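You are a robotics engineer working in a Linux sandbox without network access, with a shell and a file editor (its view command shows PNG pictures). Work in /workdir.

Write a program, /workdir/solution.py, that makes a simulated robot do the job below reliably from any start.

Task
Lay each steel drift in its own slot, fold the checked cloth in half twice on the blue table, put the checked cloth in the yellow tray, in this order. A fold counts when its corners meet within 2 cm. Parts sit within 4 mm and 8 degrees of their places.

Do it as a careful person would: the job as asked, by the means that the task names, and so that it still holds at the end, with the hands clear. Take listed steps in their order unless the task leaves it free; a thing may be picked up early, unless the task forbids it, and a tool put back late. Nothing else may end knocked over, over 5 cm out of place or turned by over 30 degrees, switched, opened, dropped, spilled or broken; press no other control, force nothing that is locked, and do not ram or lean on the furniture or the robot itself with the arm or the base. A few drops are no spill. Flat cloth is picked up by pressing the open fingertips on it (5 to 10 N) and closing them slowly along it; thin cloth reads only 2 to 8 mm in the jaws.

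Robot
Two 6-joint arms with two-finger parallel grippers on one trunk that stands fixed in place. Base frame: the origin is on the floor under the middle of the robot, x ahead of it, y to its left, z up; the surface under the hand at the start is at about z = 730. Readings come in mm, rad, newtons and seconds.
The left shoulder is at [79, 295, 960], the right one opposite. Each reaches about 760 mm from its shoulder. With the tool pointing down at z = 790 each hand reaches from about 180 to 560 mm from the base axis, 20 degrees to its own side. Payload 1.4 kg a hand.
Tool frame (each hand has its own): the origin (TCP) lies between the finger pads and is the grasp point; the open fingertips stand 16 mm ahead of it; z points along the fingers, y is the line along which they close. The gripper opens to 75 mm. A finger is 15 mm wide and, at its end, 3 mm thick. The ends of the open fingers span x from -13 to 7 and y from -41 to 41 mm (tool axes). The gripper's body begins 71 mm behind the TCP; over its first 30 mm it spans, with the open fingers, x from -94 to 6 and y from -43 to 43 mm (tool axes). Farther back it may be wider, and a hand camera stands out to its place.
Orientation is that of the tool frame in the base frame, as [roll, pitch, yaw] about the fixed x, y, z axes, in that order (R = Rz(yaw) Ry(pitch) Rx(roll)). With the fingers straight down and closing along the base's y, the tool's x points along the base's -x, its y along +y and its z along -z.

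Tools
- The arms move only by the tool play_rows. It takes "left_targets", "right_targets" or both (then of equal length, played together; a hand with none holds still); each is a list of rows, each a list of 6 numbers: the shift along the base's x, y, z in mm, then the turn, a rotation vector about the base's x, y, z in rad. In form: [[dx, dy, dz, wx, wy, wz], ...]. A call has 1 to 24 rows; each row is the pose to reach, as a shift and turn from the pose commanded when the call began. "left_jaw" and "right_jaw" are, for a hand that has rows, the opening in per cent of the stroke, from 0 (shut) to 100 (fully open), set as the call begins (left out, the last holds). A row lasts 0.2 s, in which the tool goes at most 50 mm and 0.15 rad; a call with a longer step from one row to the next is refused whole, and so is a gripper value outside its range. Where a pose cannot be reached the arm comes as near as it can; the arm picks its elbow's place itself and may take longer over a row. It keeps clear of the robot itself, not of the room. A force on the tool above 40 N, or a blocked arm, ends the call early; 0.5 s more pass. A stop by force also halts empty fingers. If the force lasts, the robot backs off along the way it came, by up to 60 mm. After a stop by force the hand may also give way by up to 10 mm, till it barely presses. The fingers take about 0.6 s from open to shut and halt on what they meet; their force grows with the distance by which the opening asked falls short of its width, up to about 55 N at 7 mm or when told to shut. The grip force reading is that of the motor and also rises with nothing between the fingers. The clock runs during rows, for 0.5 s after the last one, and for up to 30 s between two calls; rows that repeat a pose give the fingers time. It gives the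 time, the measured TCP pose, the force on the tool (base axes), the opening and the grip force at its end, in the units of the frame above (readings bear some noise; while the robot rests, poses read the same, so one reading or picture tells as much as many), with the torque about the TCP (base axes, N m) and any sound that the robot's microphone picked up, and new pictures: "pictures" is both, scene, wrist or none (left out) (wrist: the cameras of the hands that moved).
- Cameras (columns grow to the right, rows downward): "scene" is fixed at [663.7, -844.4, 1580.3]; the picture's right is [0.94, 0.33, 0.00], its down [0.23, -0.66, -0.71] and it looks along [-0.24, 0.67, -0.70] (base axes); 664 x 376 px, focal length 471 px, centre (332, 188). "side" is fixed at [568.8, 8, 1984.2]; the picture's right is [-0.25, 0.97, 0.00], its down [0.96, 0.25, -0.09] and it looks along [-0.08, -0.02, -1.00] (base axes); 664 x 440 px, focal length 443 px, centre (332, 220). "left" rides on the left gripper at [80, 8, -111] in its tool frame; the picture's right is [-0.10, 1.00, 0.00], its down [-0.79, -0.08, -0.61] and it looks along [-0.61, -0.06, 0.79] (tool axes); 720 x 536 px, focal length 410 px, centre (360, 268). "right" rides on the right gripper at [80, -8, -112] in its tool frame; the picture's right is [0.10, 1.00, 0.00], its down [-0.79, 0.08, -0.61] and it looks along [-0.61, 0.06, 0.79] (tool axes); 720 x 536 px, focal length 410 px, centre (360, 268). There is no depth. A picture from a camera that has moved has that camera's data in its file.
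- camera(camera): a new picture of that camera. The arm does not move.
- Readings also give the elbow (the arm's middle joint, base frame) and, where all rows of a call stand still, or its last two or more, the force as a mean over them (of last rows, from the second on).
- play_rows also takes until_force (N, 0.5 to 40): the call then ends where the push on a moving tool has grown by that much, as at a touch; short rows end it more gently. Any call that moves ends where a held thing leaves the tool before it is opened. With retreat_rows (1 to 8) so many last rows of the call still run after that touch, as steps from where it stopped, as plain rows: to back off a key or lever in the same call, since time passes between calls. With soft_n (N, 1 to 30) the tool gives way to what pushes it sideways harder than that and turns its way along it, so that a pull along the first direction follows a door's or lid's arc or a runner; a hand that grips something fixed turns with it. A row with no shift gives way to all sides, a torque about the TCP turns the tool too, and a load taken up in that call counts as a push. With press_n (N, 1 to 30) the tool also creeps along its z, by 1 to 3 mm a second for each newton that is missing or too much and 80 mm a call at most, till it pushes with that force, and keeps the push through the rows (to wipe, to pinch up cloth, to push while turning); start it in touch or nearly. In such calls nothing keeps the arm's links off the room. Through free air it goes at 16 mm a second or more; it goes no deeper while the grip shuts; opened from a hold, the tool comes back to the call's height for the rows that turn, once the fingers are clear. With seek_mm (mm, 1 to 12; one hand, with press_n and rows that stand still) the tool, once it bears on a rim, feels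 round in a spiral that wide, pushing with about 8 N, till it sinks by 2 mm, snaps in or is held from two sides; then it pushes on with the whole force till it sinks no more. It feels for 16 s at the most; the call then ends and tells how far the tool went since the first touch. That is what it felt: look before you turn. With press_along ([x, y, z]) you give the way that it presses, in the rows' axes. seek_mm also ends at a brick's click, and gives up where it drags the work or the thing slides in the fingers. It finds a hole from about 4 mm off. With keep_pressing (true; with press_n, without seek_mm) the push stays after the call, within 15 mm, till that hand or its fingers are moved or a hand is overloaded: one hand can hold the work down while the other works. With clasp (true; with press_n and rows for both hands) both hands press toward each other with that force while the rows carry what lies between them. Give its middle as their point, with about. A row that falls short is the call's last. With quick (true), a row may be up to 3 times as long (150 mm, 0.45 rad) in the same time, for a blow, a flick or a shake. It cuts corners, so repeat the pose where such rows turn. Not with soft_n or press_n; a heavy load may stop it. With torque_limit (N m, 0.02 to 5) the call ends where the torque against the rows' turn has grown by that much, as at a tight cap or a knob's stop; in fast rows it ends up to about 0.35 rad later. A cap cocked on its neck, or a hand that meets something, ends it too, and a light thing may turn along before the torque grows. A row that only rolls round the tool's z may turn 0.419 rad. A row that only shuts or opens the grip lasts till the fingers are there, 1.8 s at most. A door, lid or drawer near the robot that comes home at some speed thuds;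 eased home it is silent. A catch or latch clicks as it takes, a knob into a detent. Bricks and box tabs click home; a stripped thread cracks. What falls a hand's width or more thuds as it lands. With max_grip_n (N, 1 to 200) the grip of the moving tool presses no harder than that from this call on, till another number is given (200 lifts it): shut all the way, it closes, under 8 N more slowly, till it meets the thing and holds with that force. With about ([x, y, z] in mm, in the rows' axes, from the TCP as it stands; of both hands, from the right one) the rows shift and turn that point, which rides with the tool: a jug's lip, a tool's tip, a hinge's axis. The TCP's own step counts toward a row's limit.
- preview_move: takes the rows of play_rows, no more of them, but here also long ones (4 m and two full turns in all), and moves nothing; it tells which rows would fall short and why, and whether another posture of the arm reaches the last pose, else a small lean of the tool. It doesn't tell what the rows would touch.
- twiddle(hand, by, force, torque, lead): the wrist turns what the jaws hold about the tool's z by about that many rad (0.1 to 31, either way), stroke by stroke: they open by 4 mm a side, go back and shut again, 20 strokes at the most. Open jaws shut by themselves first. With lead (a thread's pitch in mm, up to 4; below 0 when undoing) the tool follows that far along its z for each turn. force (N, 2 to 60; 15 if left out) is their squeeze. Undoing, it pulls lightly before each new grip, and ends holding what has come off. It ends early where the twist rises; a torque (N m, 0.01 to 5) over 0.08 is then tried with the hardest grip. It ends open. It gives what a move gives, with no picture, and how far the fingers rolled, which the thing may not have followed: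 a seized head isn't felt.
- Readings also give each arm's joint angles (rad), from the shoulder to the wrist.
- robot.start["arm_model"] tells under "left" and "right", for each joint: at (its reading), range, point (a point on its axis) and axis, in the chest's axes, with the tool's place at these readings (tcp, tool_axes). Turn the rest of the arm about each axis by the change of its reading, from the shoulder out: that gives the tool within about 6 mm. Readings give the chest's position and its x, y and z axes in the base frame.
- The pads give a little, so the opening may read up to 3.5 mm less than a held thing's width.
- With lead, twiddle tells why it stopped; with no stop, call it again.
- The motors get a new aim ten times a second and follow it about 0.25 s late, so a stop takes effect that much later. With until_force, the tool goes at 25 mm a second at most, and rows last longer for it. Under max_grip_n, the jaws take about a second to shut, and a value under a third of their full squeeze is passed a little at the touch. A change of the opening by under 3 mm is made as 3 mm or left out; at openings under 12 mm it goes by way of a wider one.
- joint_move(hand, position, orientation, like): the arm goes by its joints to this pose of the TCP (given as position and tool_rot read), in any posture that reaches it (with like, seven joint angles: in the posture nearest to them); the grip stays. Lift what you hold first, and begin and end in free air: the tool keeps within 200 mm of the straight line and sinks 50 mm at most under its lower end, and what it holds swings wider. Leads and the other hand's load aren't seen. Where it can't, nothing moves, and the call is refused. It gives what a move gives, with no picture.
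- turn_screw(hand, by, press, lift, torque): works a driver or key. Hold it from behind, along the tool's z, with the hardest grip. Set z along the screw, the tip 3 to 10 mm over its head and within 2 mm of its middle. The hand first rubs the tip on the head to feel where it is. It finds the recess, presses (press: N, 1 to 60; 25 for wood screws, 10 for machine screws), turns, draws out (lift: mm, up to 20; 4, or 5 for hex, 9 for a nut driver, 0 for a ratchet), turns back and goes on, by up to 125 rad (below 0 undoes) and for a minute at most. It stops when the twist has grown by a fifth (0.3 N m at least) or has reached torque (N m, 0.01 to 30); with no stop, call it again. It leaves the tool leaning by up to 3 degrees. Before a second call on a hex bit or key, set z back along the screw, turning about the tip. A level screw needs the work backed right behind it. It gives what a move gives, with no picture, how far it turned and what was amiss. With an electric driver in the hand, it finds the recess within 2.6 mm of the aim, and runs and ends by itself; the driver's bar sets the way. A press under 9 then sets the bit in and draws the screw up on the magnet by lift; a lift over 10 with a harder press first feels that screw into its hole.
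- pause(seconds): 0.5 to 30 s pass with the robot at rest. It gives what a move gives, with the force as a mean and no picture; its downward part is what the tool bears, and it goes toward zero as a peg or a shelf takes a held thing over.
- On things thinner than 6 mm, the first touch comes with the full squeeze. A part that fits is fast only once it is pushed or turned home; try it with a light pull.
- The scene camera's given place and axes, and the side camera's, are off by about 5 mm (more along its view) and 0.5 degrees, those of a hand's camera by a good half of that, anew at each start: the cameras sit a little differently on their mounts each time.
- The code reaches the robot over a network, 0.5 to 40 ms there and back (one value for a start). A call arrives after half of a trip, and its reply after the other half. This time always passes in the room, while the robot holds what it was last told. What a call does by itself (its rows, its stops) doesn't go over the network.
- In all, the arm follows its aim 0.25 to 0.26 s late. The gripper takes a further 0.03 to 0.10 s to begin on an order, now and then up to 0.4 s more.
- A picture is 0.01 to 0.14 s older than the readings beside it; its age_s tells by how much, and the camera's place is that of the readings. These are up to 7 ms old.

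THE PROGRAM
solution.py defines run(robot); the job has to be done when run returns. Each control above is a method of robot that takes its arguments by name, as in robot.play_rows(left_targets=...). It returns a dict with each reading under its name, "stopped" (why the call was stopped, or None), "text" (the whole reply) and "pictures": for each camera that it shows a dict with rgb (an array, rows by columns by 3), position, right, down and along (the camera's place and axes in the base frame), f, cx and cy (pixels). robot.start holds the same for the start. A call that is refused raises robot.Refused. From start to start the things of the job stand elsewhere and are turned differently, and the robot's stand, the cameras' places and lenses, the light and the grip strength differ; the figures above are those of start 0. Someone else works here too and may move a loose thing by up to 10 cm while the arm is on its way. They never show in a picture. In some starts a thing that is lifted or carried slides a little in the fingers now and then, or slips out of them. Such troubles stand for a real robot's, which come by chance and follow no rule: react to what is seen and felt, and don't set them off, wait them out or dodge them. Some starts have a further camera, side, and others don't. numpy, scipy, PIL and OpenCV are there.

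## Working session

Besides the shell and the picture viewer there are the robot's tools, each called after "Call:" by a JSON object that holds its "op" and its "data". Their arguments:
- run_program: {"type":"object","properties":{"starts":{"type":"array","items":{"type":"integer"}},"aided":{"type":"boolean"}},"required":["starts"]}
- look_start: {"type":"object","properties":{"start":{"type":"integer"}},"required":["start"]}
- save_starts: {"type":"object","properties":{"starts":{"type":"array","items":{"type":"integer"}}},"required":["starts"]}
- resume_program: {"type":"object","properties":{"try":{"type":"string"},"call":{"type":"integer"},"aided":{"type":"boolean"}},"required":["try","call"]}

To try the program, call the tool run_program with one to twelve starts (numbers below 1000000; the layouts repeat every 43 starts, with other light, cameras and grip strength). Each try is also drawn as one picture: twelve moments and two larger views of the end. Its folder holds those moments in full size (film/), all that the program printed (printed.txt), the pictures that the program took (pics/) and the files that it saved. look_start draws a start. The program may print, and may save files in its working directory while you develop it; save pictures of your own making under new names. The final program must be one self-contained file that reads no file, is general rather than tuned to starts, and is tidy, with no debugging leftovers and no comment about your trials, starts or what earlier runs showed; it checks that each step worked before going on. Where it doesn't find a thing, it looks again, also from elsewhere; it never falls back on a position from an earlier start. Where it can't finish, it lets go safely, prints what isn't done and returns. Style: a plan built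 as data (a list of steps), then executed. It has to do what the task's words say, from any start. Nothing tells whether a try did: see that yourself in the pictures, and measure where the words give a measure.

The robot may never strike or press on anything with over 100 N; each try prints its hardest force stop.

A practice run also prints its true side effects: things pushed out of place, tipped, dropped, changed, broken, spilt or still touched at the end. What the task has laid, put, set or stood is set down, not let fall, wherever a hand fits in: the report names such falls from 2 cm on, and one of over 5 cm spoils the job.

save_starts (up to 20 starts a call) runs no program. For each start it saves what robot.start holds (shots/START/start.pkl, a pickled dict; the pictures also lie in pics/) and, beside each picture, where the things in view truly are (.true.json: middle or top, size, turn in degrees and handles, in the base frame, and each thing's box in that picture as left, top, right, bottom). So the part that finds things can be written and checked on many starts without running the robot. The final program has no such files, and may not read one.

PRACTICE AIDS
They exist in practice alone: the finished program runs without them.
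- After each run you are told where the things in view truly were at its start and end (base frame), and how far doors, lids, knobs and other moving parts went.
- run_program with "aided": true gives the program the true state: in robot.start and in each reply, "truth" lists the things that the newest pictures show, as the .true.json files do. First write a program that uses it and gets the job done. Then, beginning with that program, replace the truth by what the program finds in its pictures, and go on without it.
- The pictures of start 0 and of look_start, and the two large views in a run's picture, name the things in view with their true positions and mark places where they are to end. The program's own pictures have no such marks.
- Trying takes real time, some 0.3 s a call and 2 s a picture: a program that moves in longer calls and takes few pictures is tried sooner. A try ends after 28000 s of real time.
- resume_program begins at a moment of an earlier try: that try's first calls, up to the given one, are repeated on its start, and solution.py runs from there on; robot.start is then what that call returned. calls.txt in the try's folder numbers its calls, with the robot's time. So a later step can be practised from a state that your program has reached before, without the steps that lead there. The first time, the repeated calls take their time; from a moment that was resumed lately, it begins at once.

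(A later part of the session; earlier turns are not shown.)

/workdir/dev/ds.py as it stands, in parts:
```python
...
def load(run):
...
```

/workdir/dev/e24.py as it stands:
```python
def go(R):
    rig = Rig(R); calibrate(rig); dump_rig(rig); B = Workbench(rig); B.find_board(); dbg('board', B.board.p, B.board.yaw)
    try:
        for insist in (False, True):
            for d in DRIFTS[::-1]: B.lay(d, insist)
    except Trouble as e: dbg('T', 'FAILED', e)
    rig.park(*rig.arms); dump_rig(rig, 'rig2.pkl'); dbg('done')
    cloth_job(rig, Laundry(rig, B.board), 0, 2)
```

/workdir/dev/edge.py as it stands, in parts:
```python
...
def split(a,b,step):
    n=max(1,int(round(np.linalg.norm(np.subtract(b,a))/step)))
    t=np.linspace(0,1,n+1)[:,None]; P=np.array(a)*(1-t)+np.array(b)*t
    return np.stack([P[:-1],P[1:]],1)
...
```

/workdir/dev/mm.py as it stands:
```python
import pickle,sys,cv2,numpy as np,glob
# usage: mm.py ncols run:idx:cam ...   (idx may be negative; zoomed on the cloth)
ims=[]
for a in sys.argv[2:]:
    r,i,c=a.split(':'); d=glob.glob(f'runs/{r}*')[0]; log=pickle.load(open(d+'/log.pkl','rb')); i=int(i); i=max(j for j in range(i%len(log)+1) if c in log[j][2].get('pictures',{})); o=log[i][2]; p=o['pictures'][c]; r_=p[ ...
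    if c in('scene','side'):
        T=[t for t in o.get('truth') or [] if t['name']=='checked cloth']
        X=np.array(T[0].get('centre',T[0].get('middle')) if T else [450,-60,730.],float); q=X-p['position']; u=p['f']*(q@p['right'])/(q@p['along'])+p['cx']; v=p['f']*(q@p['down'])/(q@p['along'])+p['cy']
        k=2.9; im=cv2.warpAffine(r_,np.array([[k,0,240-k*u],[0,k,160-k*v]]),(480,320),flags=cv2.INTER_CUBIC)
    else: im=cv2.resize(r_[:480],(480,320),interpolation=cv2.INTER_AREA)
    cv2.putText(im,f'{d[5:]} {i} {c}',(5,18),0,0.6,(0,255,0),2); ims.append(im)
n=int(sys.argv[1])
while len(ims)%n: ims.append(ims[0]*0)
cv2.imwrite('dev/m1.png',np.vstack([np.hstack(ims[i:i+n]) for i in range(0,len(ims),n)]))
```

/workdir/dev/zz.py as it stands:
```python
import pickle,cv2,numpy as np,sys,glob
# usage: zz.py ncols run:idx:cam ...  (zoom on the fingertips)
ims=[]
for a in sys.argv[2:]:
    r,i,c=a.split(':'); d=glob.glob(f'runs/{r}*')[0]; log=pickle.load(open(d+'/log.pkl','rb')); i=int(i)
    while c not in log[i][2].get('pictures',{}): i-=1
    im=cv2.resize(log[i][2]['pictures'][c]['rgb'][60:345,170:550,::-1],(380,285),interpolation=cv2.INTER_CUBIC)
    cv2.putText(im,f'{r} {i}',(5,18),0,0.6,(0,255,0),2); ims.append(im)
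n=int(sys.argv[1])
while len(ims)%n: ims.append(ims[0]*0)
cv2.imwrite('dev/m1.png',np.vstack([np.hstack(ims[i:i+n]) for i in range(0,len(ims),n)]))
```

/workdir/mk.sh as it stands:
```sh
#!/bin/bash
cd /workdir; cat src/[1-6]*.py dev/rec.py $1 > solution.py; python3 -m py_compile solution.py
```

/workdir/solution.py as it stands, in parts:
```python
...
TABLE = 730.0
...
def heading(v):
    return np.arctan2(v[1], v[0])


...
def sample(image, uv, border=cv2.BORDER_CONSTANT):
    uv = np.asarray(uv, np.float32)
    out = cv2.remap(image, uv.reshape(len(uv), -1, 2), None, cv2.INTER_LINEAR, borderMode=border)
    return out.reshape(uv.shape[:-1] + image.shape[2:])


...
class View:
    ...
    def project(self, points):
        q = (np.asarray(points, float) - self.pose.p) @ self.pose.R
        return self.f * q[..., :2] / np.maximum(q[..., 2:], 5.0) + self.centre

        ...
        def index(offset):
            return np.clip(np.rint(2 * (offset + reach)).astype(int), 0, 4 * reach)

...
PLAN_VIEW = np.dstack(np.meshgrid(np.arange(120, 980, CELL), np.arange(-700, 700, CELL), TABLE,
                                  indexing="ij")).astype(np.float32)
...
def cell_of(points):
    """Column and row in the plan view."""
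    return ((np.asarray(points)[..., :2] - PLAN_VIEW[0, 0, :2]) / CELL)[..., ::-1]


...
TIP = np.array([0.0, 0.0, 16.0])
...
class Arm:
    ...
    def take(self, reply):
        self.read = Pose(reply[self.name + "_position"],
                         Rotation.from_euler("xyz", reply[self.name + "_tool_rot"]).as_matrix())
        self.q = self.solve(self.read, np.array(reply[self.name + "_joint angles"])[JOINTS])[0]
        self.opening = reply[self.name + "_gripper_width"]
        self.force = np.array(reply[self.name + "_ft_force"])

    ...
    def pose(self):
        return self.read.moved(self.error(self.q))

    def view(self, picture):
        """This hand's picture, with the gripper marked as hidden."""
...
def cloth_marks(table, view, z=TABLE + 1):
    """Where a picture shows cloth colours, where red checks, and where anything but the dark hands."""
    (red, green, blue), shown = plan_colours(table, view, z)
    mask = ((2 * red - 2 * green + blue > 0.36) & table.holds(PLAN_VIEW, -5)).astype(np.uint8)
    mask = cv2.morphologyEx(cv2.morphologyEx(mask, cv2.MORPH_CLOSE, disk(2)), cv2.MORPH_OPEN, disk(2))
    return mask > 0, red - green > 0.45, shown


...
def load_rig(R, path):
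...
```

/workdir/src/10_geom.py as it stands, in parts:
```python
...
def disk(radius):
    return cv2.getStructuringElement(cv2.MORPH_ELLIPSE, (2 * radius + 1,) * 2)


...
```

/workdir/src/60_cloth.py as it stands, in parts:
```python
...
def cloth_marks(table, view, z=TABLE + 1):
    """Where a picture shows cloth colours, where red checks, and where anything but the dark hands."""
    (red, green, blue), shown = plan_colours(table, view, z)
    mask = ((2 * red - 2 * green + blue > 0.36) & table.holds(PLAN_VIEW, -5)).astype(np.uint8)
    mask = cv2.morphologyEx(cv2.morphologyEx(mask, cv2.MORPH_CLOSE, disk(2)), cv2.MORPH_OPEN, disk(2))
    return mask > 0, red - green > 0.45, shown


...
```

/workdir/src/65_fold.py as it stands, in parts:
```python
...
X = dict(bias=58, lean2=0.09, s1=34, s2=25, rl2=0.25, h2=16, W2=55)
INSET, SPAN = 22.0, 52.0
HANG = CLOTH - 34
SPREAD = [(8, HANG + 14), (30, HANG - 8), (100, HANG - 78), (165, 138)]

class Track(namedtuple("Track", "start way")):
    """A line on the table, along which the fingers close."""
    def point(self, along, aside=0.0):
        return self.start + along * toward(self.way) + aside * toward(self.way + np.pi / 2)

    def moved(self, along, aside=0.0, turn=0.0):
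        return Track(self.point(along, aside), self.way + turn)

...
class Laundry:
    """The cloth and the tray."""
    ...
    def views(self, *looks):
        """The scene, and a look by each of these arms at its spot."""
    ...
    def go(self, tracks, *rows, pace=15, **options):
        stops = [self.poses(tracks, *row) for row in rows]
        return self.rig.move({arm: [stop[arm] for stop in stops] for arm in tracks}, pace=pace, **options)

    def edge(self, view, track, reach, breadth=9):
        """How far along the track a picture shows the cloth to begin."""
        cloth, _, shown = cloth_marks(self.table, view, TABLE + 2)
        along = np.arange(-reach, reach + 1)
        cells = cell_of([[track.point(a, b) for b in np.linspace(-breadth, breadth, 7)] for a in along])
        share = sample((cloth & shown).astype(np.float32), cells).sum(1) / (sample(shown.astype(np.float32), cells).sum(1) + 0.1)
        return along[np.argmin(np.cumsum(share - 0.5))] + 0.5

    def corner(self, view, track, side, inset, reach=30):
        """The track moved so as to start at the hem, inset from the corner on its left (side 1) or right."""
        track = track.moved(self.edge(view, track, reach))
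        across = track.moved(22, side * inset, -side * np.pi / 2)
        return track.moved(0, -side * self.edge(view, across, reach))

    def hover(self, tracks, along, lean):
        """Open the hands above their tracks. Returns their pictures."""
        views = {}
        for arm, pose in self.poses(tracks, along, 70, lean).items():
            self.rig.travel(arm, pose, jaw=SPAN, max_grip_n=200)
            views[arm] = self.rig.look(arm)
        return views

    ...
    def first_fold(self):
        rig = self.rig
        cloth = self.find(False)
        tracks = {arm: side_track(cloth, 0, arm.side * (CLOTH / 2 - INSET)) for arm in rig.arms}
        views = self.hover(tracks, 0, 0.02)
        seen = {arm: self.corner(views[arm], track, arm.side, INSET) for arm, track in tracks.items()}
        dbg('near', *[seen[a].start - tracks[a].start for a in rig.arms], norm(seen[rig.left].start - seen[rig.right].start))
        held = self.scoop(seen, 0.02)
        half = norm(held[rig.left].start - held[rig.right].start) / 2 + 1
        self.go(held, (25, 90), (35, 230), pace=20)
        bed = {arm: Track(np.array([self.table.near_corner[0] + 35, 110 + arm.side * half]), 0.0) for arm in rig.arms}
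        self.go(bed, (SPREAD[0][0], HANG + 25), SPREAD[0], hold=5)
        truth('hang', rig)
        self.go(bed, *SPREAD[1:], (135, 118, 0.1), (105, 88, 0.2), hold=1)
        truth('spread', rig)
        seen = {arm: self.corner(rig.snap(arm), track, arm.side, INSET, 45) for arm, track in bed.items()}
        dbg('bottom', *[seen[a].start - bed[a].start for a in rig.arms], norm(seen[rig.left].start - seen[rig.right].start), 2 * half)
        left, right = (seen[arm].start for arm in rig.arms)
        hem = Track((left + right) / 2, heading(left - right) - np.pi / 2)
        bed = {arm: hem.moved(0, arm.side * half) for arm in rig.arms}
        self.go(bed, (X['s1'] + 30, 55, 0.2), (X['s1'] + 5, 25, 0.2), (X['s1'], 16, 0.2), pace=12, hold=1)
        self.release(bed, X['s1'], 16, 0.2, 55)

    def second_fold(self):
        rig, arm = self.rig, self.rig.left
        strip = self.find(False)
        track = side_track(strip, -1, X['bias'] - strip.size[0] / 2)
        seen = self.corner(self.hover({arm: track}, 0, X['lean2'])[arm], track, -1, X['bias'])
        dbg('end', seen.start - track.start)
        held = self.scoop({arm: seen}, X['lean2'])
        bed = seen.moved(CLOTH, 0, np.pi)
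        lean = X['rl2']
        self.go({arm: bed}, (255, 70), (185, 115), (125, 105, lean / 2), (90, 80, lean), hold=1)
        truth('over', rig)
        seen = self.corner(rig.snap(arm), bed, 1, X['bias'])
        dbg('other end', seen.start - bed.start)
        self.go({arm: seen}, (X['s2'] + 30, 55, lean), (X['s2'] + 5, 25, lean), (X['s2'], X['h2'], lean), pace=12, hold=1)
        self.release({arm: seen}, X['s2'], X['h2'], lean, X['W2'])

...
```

```bash
cd /workdir; for s in 2 13 22 35; do echo "== $s"; grep -E " (near|bottom|t hang|t spread|t landed) " runs/069_start$s/dbg.txt | head -5 | cut -c1-130; done; sed -i "s/d=glob.glob(f'runs\/{r}\*')\[0\]/d=sorted(glob.glob(f'runs\/{r}*'))[0]/" dev/mm.py dev/zz.py; python3 dev/mm.py 4 069_start22:163:scene 069_start22:165:scene 069_start22:171:scene 069_start22:175:scene 069_start22:165:left 069_start22:165:right 069_start22:171:left 069_start22:171:right
```

```text
== 2
154 near [26.9 -0.9] [3.3 2. ] 267.99
165 t hang 352,271,276 356,-37,296 345,-20,8 379,289,36 jaws 2.2 2.2
168 t spread 450,270,66 453,-37,88 344,-14,0 398,300,0 jaws 2.2 2.2
170 bottom [37.5 23.5] [41.5 18.5] 276.43 271.4
174 t landed 419,287,1 427,-17,19 345,-10,0 392,298,0 jaws 2.2 2.2
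== 13
210 near [ 33.1 -26.5] [1.8 5.8] 238.53
222 t hang 344,282,274 356,-31,291 350,-14,16 357,288,36 jaws 2.4 2.4
225 t spread 439,284,65 451,-32,82 362,-12,0 395,302,0 jaws 2.4 2.4
227 bottom [45.5 37.5] [16.5 14.5] 265.58 240.99
231 t landed 424,305,1 395,-8,14 361,-10,0 396,304,0 jaws 2.4 2.4
== 22
151 near [29.9 -2.1] [4.4 1. ] 268.17
163 t hang 302,275,275 304,-34,300 299,7,0 320,308,44 jaws 2.3 1.9
166 t spread 396,277,67 401,-33,94 275,8,0 344,319,0 jaws 2.3 1.9
168 bottom [34.5 12.5] [45.5 34.5] 249.89 271.65
171 t landed 352,297,2 377,-10,23 283,9,0 321,322,0 jaws 2.3 1.9
== 35
150 near [30.  -1.2] [3.4 1. ] 268.26
160 t hang 292,268,281 300,-24,316 316,-28,16 313,286,40 jaws 2.6 2.2
163 t spread 385,268,74 397,-22,103 328,-32,0 341,286,0 jaws 2.6 2.2
165 bottom [42.5 12.5] [32.5 17.5] 272.91 277.73
169 t landed 360,283,2 358,-8,31 332,-31,0 335,288,0 jaws 2.6 2.2
```

View /workdir/dev/m1.png

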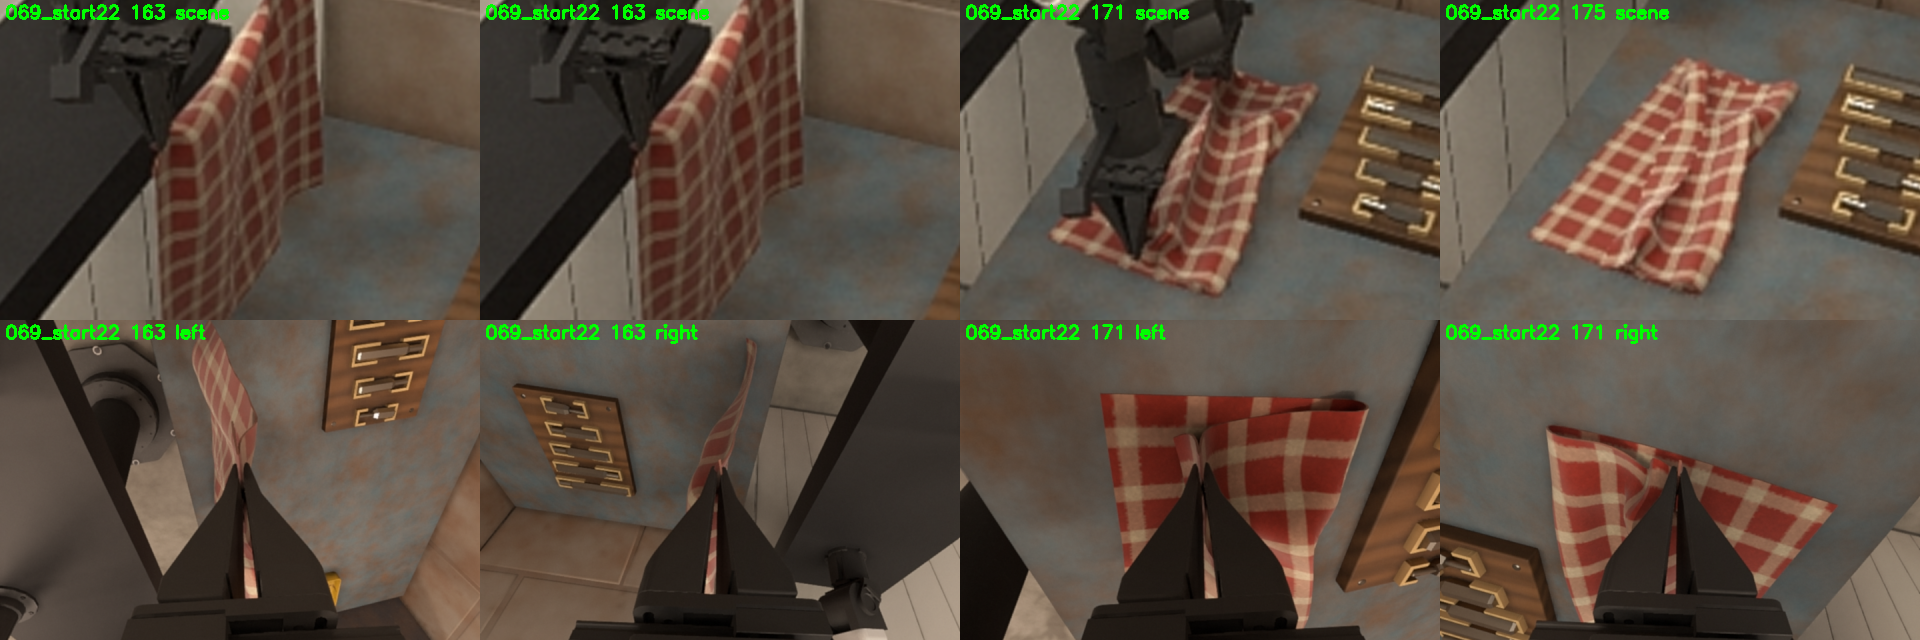

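```bash
cd /workdir; python3 - <<'E'
s=open('src/65_fold.py').read()
a=s.index("    def edge(self"); b=s.index("    def hover(self")
s=s[:a]+'''    def corner(self, view, track, side, inset, depth=75):
        """The track moved so as to enter square to the hem, inset from the corner that a picture shows
        on its left (side 1) or right; None if it shows no such corner."""
        cloth, _, shown = cloth_marks(self.table, view, TABLE + 2)
        votes = (shown * (2.0 * cloth - 1)).astype(np.float32)
        along, aside = np.meshgrid(np.arange(depth, -50, -1.0), np.arange(-110, 50.0), indexing="ij")
        fits = []
        for turn in np.arange(-0.3, 0.31, 0.015):
            frame = track.moved(0, side * inset, turn)
            grid = sample(votes, cell_of(frame.point(along[..., None], side * aside[..., None])))
            errors = np.maximum(grid, 0).sum() - grid.cumsum(0).cumsum(1)
            best = np.unravel_index(errors.argmin(), errors.shape)
            margin = min(errors[(abs(offset - offset[best]) > 6)].min() for offset in (along, aside)) - errors[best]
            fits.append((errors[best], margin, frame.moved(along[best] - 0.5, side * (aside[best] + 0.5 - inset))))
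        errors, margin, found = min(fits, key=lambda fit: fit[0])
        dbg('corner', errors, margin, found.start - track.start, found.way - track.way)
        return found if errors < 900 and margin > 40 else None

'''+s[b:]
open('src/65_fold.py','w').write(s)
E
./mk.sh dev/e24.py; cat > dev/t51.py <<'E'
import sys; exec(open('solution.py').read())
def dbg(*a): print('   ', *[np.round(x, 2) for x in a[1:]], end=' ')
for run in sys.argv[1:]:
    log = pickle.load(open(f'runs/{run}/log.pkl', 'rb'))
    class R: start = log[0][2]
    rig = load_rig(R, f'runs/{run}/rig2.pkl'); C = Laundry(rig, None); L = open(f'runs/{run}/dbg.txt').read().split('\n')
    for tag, ids, depth in ((' near ', (0, 1), 75), (' bottom ', (3, 2), 75)):
        n = int([l for l in L if tag in l][0].split()[0])
        for arm, k in zip(rig.arms, ids):
            i = max(j for j in range(n + 1) if arm.name in log[j][2].get('pictures', {})); o = log[i][2]; arm.take(o)
            c = np.array([t for t in o['truth'] if t['name'] == 'checked cloth'][0]['own_corners'])[:, :2]
            t = Track(c[k], heading(c[ids[0]] - c[ids[1]]) - np.pi / 2).moved(0, -arm.side * 22)
            print(run, tag, arm.name, end=''); C.corner(arm.view(o['pictures'][arm.name]), t, arm.side, 22); print()
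E
python3 dev/t51.py 069_start{0,2,22,35}
```

```text
069_start0  near  left    1431.24 285.3 [28.82  1.81] -0.03 
069_start0  near  right    342.78 141.06 [1.37 2.79] 0.03 
069_start0  bottom  left    1423.59 337.63 [ 5.   -2.82] -0.01 
069_start0  bottom  right    28.58 448.31 [3.98 2.26] -0.01 
069_start2  near  left    1032.14 458.14 [-0.89 -6.63] -0.04 
069_start2  near  right    185.52 448.58 [ 0.15 -3.51] 0.05 
069_start2  bottom  left    320.24 422.86 [ 1.12 -5.81] -0.01 
069_start2  bottom  right    40.96 444.7 [-0.37 -3.48] 0.02 
069_start22  near  left    1217.94 243.03 [ 32.79 -10.38] 0.08 
069_start22  near  right    37.08 422.8 [ 5.52 -5.64] 0.05 
069_start22  bottom  left    614.31 300.97 [ 11.09 -10.78] -0.04 
069_start22  bottom  right    38.4 404.2 [ 6.07 -4.71] 0.03 
069_start35  near  left    539.0 380.5 [-8.3  -2.35] -0.04 
069_start35  near  right    47.06 507.47 [-8.95 -0.27] 0.06 
069_start35  bottom  left    1380.76 469.45 [-6.32 -2.07] -0.03 
069_start35  bottom  right    121.7 490.03 [-8.18 -1.4 ] 0.03 
```

```bash
cd /workdir; cat > dev/t52.py <<'E'
import sys; exec(open('solution.py').read()); ims = []
for a in sys.argv[1:]:
    run, n, name = a.split(':'); log = pickle.load(open(f'runs/{run}/log.pkl', 'rb'))
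    class R: start = log[0][2]
    rig = load_rig(R, f'runs/{run}/rig2.pkl'); arm = getattr(rig, name)
    i = max(j for j in range(int(n) + 1) if name in log[j][2].get('pictures', {})); o = log[i][2]; arm.take(o); v = arm.view(o['pictures'][name])
    cloth, checks, shown = cloth_marks(rig.table, v, TABLE + 2); c = cell_of(arm.pose(TIP)).astype(int)
    plan = sample(v.rgb, v.project(PLAN_VIEW))[..., ::-1]; m = np.dstack([shown * 90, (cloth & shown) * 255, shown * 90]).astype(np.uint8)
    ims.append(np.vstack([cv2.resize(cv2.getRectSubPix(x, (130, 110), (float(c[0]), float(c[1]))), (390, 330), interpolation=cv2.INTER_NEAREST)[::-1, ::-1] for x in (np.ascontiguousarray(plan), m)]))
cv2.imwrite('dev/m1.png', np.hstack(ims))
E
python3 dev/t52.py 069_start0:149:left 069_start22:151:left 069_start35:165:left 069_start0:149:right
```

```text
(no output)
```

View /workdir/dev/m1.png

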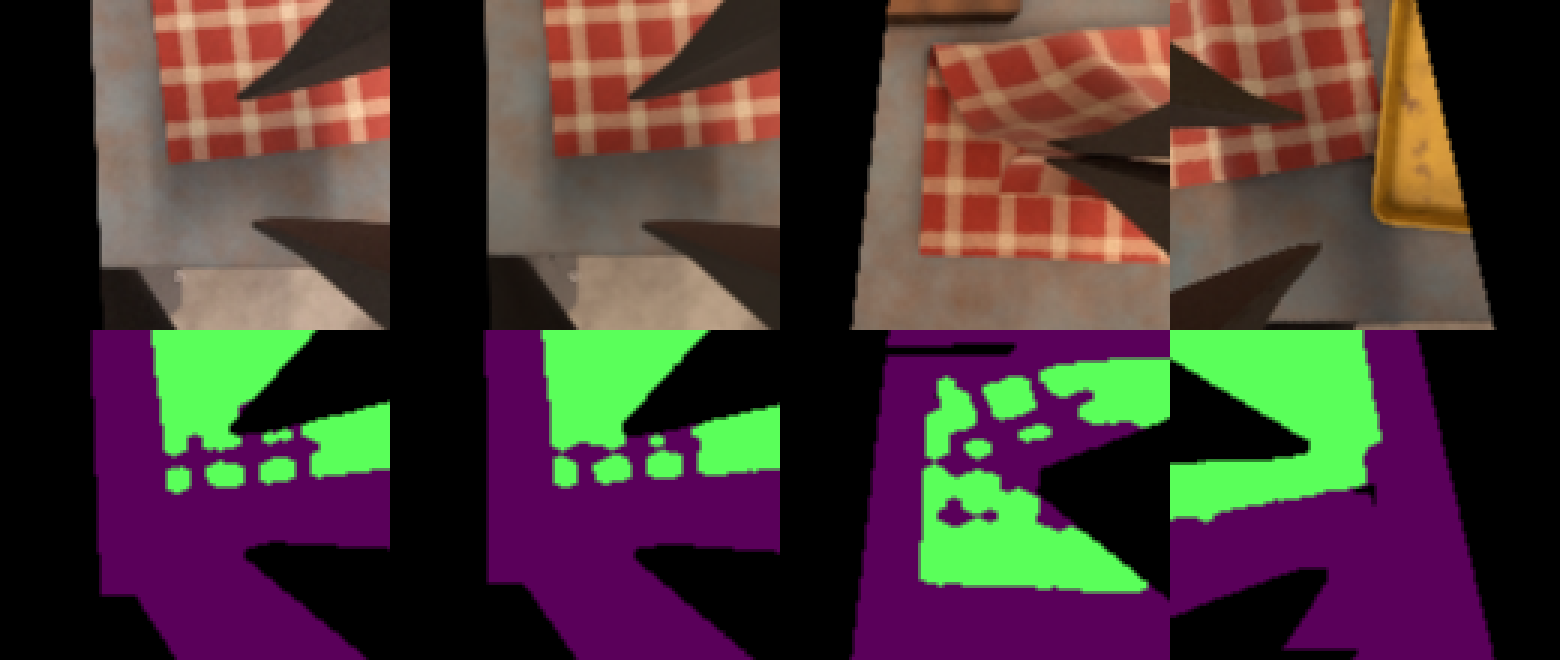

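```bash
cd /workdir; python3 - <<'E'
s=open('src/60_cloth.py').read()
s=s.replace("mask = cv2.morphologyEx(cv2.morphologyEx(mask, cv2.MORPH_CLOSE, disk(2)), cv2.MORPH_OPEN, disk(2))","""for operation, radius in ((cv2.MORPH_OPEN, 1), (cv2.MORPH_CLOSE, 5), (cv2.MORPH_OPEN, 2)):
        mask = cv2.morphologyEx(mask, operation, disk(radius))""")
open('src/60_cloth.py','w').write(s)
E
./mk.sh dev/e24.py; python3 dev/t51.py 069_start{0,2,13,22,35}
```

```text
069_start0  near  left    156.11 386.63 [ 2.55 -0.27] -0.04 
069_start0  near  right    322.17 139.97 [1.37 2.79] 0.03 
069_start0  bottom  left    253.45 406.93 [ 5.   -2.82] -0.01 
069_start0  bottom  right    28.7 448.31 [3.98 2.26] -0.01 
069_start2  near  left    103.92 446.93 [-0.89 -6.63] -0.04 
069_start2  near  right    60.66 448.58 [ 0.15 -3.51] 0.05 
069_start2  bottom  left    58.47 437.27 [ 1.36 -6.83] 0.0 
069_start2  bottom  right    40.96 444.7 [-0.37 -3.48] 0.02 
069_start13  near  left    216.14 426.3 [ -5.18 -11.03] -0.03 
069_start13  near  right    80.94 484.94 [-5.46 -2.48] 0.06 
069_start13  bottom  left    311.31 418.0 [-1.96 -9.34] -0.01 
069_start13  bottom  right    32.78 470.76 [-4.84 -3.01] 0.0 
069_start22  near  left    90.46 418.52 [ 7.21 -9.  ] -0.04 
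069_start22  near  right    37.08 422.8 [ 5.52 -5.64] 0.05 
069_start22  bottom  left    45.58 349.87 [ 10.6  -10.44] -0.03 
069_start22  bottom  right    38.4 404.2 [ 6.07 -4.71] 0.03 
069_start35  near  left    88.54 481.64 [-8.3  -2.35] -0.04 
069_start35  near  right    47.06 507.47 [-8.95 -0.27] 0.06 
069_start35  bottom  left    788.53 470.49 [-6.32 -2.07] -0.03 
069_start35  bottom  right    64.5 511.28 [-7.84 -0.29] 0.02 
```

```bash
cd /workdir; python3 - <<'E'
s=open('src/65_fold.py').read()
s=s.replace("SPREAD = [(8, HANG + 14), (30, HANG - 8), (100, HANG - 78), (165, 138)]","SPREAD = [(-18, HANG + 8), (0, HANG - 10), (70, HANG - 84), (145, 125)]")
s=s.replace("near_corner[0] + 35, 110","near_corner[0] + 45, 110").replace("(135, 118, 0.1), (105, 88, 0.2), hold=1","(125, 108, 0.1), (105, 88, 0.2), hold=1").replace("arm.side, INSET, 45) for","arm.side, INSET, 60) for")
s=s.replace("""        seen = {arm: self.corner(views[arm], track, arm.side, INSET) for arm, track in tracks.items()}
""","""        seen = {arm: Track(self.corner(views[arm], track, arm.side, INSET).start, track.way) for arm, track in tracks.items()}
""").replace("/ 2 + 1\n        self.go(held, (25, 90)","/ 2 + 2\n        self.go(held, (25, 90)")
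s=s.replace("track, -1, X['bias'])\n","track, -1, X['bias'])._replace(way=track.way)\n").replace("bed, 1, X['bias'])\n","bed, 1, X['bias'], 45)._replace(way=bed.way)\n")
s=s.replace("return found if errors < 900 and margin > 40 else None","return found")
open('src/65_fold.py','w').write(s)
E
./mk.sh dev/e24.py
```

```text
(no output)
```

Call:
{"op": "run_program", "data": {"starts": [5,9,10,21,26,38], "aided": true}}

```text
start 5: the program ran to its end; ended at 356 s after 218 calls; force stops 0; side effects: none; picture: runs/070_start5/film.png
truly, at the start (base frame, mm): long drift middle [358.0, 360.0, 738.0], turned 7.0 degrees; medium drift middle [267.0, 261.0, 738.0], turned 80.0 degrees; short drift middle [380.0, 291.0, 738.0], turned -157.0 degrees; stubby drift middle [299.0, 101.0, 738.0], turned -42.0 degrees; tiny drift middle [431.0, 172.0, 738.0], turned 55.0 degrees; checked cloth middle [520.0, -92.0, 731.0], its own corners [[348.0, 48.0, 731.0], [382.0, -263.0, 731.0], [695.0, -231.0, 731.0], [661.0, 82.0, 731.0]], 100% lying open; blue table top [545.0, -15.0, 730.0], turned -90.0 degrees; yellow tray top [504.0, -377.0, 734.0], turned -92.0 degrees; yellow tray middle [504.0, -377.0, 745.0], turned -92.0 degrees
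truly, at the end (base frame, mm): long drift middle [579.0, 335.0, 754.0], turned 0.0 degrees; medium drift middle [579.0, 288.0, 754.0], turned 0.0 degrees; short drift middle [579.0, 239.0, 754.0], turned -179.0 degrees; stubby drift middle [579.0, 191.0, 754.0], turned -1.0 degrees; tiny drift middle [579.0, 144.0, 754.0], turned 0.0 degrees; checked cloth middle [353.0, 38.0, 739.0], its own corners [[295.0, -32.0, 746.0], [278.0, -34.0, 751.0], [305.0, -50.0, 731.0], [429.0, 137.0, 731.0]], 29% lying open; blue table top [545.0, -15.0, 730.0], turned -90.0 degrees; yellow tray top [504.0, -377.0, 734.0], turned -92.0 degrees; yellow tray middle [504.0, -377.0, 745.0], turned -92.0 degrees
  STOP 123 stopped in row 1 (left hand): the held thing left the tool; the commanded pose is now the measured one
179 T scoop 2.9 2.8 jaws 2.2 2.1 at 24.36 26.23
195 T fold1 L 3,7,-4 R 27,-7,-21 top 23 jaws 54.7 54.5
208 T scoop 29.5 jaws 2.1 at 10.67
218 T fold2 27,-16 151,171 17,2 ALL 229 top 40

start 9: the program ran to its end; ended at 404 s after 218 calls; force stops 0; side effects: none; picture: runs/070_start9/film.png
truly, at the start (base frame, mm): long drift middle [384.0, 300.0, 738.0], turned -101.0 degrees; medium drift middle [305.0, 194.0, 738.0], turned -117.0 degrees; short drift middle [472.0, 433.0, 738.0], turned -145.0 degrees; stubby drift middle [292.0, 394.0, 738.0], turned -49.0 degrees; tiny drift middle [446.0, 224.0, 738.0], turned -64.0 degrees; checked cloth middle [485.0, -35.0, 731.0], its own corners [[312.0, 103.0, 731.0], [350.0, -210.0, 731.0], [662.0, -173.0, 731.0], [625.0, 141.0, 731.0]], 100% lying open; blue table top [545.0, 35.0, 730.0], turned -90.0 degrees; yellow tray top [568.0, -346.0, 734.0], turned -90.0 degrees
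truly, at the end (base frame, mm): long drift middle [579.0, 386.0, 754.0], turned 0.0 degrees; medium drift middle [579.0, 337.0, 754.0], turned 0.0 degrees; short drift middle [580.0, 290.0, 754.0], turned -179.0 degrees; stubby drift middle [579.0, 242.0, 754.0], turned 0.0 degrees; tiny drift middle [579.0, 194.0, 754.0], turned 0.0 degrees; checked cloth middle [336.0, 40.0, 741.0], its own corners [[285.0, -32.0, 747.0], [297.0, -26.0, 733.0], [287.0, -30.0, 731.0], [272.0, -22.0, 752.0]], 21% lying open; blue table top [545.0, 35.0, 730.0], turned -90.0 degrees; yellow tray top [568.0, -346.0, 734.0], turned -90.0 degrees; yellow tray middle [568.0, -346.0, 745.0], turned -90.0 degrees
179 T scoop 5.0 2.9 jaws 2.2 2.2 at 23.06 22.19
195 T fold1 L -5,6,-5 R -1,-12,-21 top 25 jaws 55.0 54.7
208 T scoop 4.1 jaws 3.8 at 20.69
218 T fold2 -10,-4 -25,4 -12,-6 ALL 31 top 38

start 10: the program ran to its end; ended at 395 s after 213 calls; force stops 0; side effects: none; picture: runs/070_start10/film.png
truly, at the start (base frame, mm): long drift middle [498.0, 107.0, 738.0], turned -176.0 degrees; medium drift middle [366.0, 319.0, 738.0], turned 79.0 degrees; short drift middle [448.0, 193.0, 738.0], turned -102.0 degrees; stubby drift middle [514.0, 249.0, 738.0], turned 118.0 degrees; tiny drift middle [356.0, 188.0, 738.0], turned -115.0 degrees; checked cloth middle [535.0, -85.0, 731.0], its own corners [[362.0, 53.0, 731.0], [400.0, -260.0, 731.0], [712.0, -223.0, 731.0], [674.0, 91.0, 731.0]], 100% lying open; blue table top [595.0, -15.0, 730.0], turned -90.0 degrees; yellow tray top [522.0, -403.0, 734.0], turned -93.0 degrees; yellow tray middle [522.0, -403.0, 745.0], turned -93.0 degrees
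truly, at the end (base frame, mm): long drift middle [629.0, 337.0, 754.0], turned 180.0 degrees; medium drift middle [629.0, 289.0, 754.0], turned 0.0 degrees; short drift middle [629.0, 240.0, 754.0], turned 0.0 degrees; stubby drift middle [629.0, 191.0, 754.0], turned -180.0 degrees; tiny drift middle [629.0, 145.0, 754.0], turned 0.0 degrees; checked cloth middle [401.0, 48.0, 737.0], its own corners [[347.0, -44.0, 745.0], [328.0, -22.0, 736.0], [325.0, -23.0, 731.0], [352.0, -21.0, 745.0]], 26% lying open; blue table top [595.0, -15.0, 730.0], turned -90.0 degrees; yellow tray top [522.0, -403.0, 734.0], turned -93.0 degrees; yellow tray middle [522.0, -403.0, 745.0], turned -93.0 degrees
truly, parts that move: door turns from 0 (shut) to 100 (open) degrees: 0 at the start, 0 to 0 on the way, 0 at the end
176 T scoop 2.9 2.3 jaws 2.2 2.3 at 22.17 24.94
193 T fold1 L -2,10,-2 R -4,-3,-9 top 10 jaws 54.9 55.3
204 T scoop 26.5 jaws 2.3 at 15.34
213 T fold2 -3,-1 24,1 19,-22 ALL 33 top 38

start 21: the program ran to its end; ended at 504 s after 258 calls; force stops 0; side effects: none; picture: runs/070_start21/film.png
truly, at the start (base frame, mm): long drift middle [411.0, 333.0, 738.0], turned -94.0 degrees; medium drift middle [276.0, 190.0, 738.0], turned 83.0 degrees; short drift middle [334.0, 220.0, 738.0], turned -89.0 degrees; stubby drift middle [289.0, 422.0, 738.0], turned -81.0 degrees; tiny drift middle [336.0, 382.0, 738.0], turned 85.0 degrees; checked cloth middle [435.0, -35.0, 731.0], its own corners [[262.0, 103.0, 731.0], [300.0, -210.0, 731.0], [612.0, -173.0, 731.0], [575.0, 141.0, 731.0]], 100% lying open; blue table top [495.0, 35.0, 730.0], turned -90.0 degrees; yellow tray top [471.0, -320.0, 734.0], turned -88.0 degrees; yellow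 tray middle [471.0, -320.0, 745.0], turned -88.0 degrees
truly, at the end (base frame, mm): long drift middle [529.0, 386.0, 754.0], turned 0.0 degrees; medium drift middle [529.0, 337.0, 754.0], turned -180.0 degrees; short drift middle [529.0, 290.0, 754.0], turned 0.0 degrees; stubby drift middle [529.0, 242.0, 754.0], turned 0.0 degrees; tiny drift middle [529.0, 194.0, 754.0], turned 0.0 degrees; checked cloth middle [309.0, 28.0, 741.0], its own corners [[245.0, -8.0, 761.0], [248.0, -48.0, 733.0], [225.0, -52.0, 731.0], [269.0, -14.0, 781.0]], 27% lying open; blue table top [495.0, 35.0, 730.0], turned -90.0 degrees; yellow tray top [471.0, -320.0, 734.0], turned -88.0 degrees; yellow tray middle [471.0, -320.0, 745.0], turned -88.0 degrees
  STOP 142 stopped in row 11 (left hand): the held thing left the tool; the commanded pose is now the measured one
220 T scoop 2.9 2.9 jaws 2.3 2.3 at 23.45 22.78
235 T fold1 L -27,2,-2 R -25,-4,-1 top 22 jaws 54.9 55.4
248 T scoop 27.2 jaws 2.3 at 14.02
258 T fold2 -23,-4 21,34 -3,40 ALL 76 top 51

start 26: the program ran to its end; ended at 366 s after 201 calls; force stops 0; side effects: none; picture: runs/070_start26/film.png
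truly, at the start (base frame, mm): long drift middle [446.0, 208.0, 738.0], turned -93.0 degrees; medium drift middle [337.0, 204.0, 738.0], turned 126.0 degrees; short drift middle [407.0, 221.0, 738.0], turned -88.0 degrees; stubby drift middle [419.0, 359.0, 738.0], turned 111.0 degrees; tiny drift middle [380.0, 104.0, 738.0], turned -170.0 degrees; checked cloth middle [485.0, -85.0, 731.0], its own corners [[312.0, 53.0, 731.0], [350.0, -260.0, 731.0], [662.0, -223.0, 731.0], [624.0, 91.0, 731.0]], 100% lying open; blue table top [545.0, -15.0, 730.0], turned -90.0 degrees; yellow tray top [488.0, -407.0, 734.0], turned -91.0 degrees
truly, at the end (base frame, mm): long drift middle [579.0, 337.0, 754.0], turned 0.0 degrees; medium drift middle [579.0, 288.0, 754.0], turned 180.0 degrees; short drift middle [579.0, 239.0, 754.0], turned -1.0 degrees; stubby drift middle [579.0, 192.0, 754.0], turned 0.0 degrees; tiny drift middle [581.0, 147.0, 754.0], turned 172.0 degrees; checked cloth middle [520.0, 108.0, 747.0], its own corners [[432.0, 202.0, 731.0], [475.0, 53.0, 731.0], [545.0, 32.0, 732.0], [424.0, 225.0, 746.0]], 29% lying open; blue table top [545.0, -15.0, 730.0], turned -90.0 degrees; yellow tray top [488.0, -407.0, 734.0], turned -91.0 degrees; yellow tray middle [488.0, -407.0, 745.0], turned -91.0 degrees
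  REACH 197
159 T scoop 2.9 2.6 jaws 2.2 2.2 at 22.87 22.63
176 T fold1 L -1,13,-22 R 3,-10,-7 top 24 jaws 55.0 55.0
189 T scoop 16.6 jaws 2.9 at 13.22
201 T fold2 70,-21 -51,172 -43,149 ALL 228 top 56

start 38: the program ran to its end; ended at 461 s after 269 calls; force stops 0; side effects: none; picture: runs/070_start38/film.png
truly, at the start (base frame, mm): long drift middle [354.0, 254.0, 738.0], turned -88.0 degrees; medium drift middle [426.0, 498.0, 738.0], turned -178.0 degrees; short drift middle [290.0, 276.0, 738.0], turned 89.0 degrees; stubby drift middle [410.0, 327.0, 738.0], turned 91.0 degrees; tiny drift middle [465.0, 287.0, 738.0], turned 38.0 degrees; checked cloth middle [470.0, 20.0, 731.0], its own corners [[296.0, 158.0, 731.0], [335.0, -156.0, 731.0], [647.0, -118.0, 731.0], [609.0, 196.0, 731.0]], 100% lying open; blue table top [545.0, 85.0, 730.0], turned -90.0 degrees; yellow tray top [444.0, -292.0, 734.0], turned -89.0 degrees; yellow tray middle [444.0, -292.0, 745.0], turned -89.0 degrees
truly, at the end (base frame, mm): long drift middle [579.0, 436.0, 754.0], turned 0.0 degrees; medium drift middle [579.0, 387.0, 754.0], turned -180.0 degrees; short drift middle [579.0, 340.0, 754.0], turned 0.0 degrees; stubby drift middle [579.0, 291.0, 754.0], turned 0.0 degrees; tiny drift middle [579.0, 244.0, 754.0], turned 0.0 degrees; checked cloth middle [336.0, 27.0, 739.0], its own corners [[268.0, -59.0, 742.0], [276.0, -51.0, 733.0], [264.0, -53.0, 731.0], [276.0, -30.0, 774.0]], 25% lying open; blue table top [545.0, 85.0, 730.0], turned -90.0 degrees; yellow tray top [444.0, -292.0, 734.0], turned -89.0 degrees; yellow tray middle [444.0, -292.0, 745.0], turned -89.0 degrees
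  STOP 138 stopped in row 4 (left hand): the held thing left the tool; the commanded pose is now the measured one
230 T scoop 2.9 4.1 jaws 2.4 2.2 at 23.95 20.69
246 T fold1 L -5,3,-3 R -15,-4,-2 top 23 jaws 55.0 54.7
258 T scoop 6.7 jaws 3.6 at 20.33
269 T fold2 -12,-2 0,21 -8,-8 ALL 50 top 44
```

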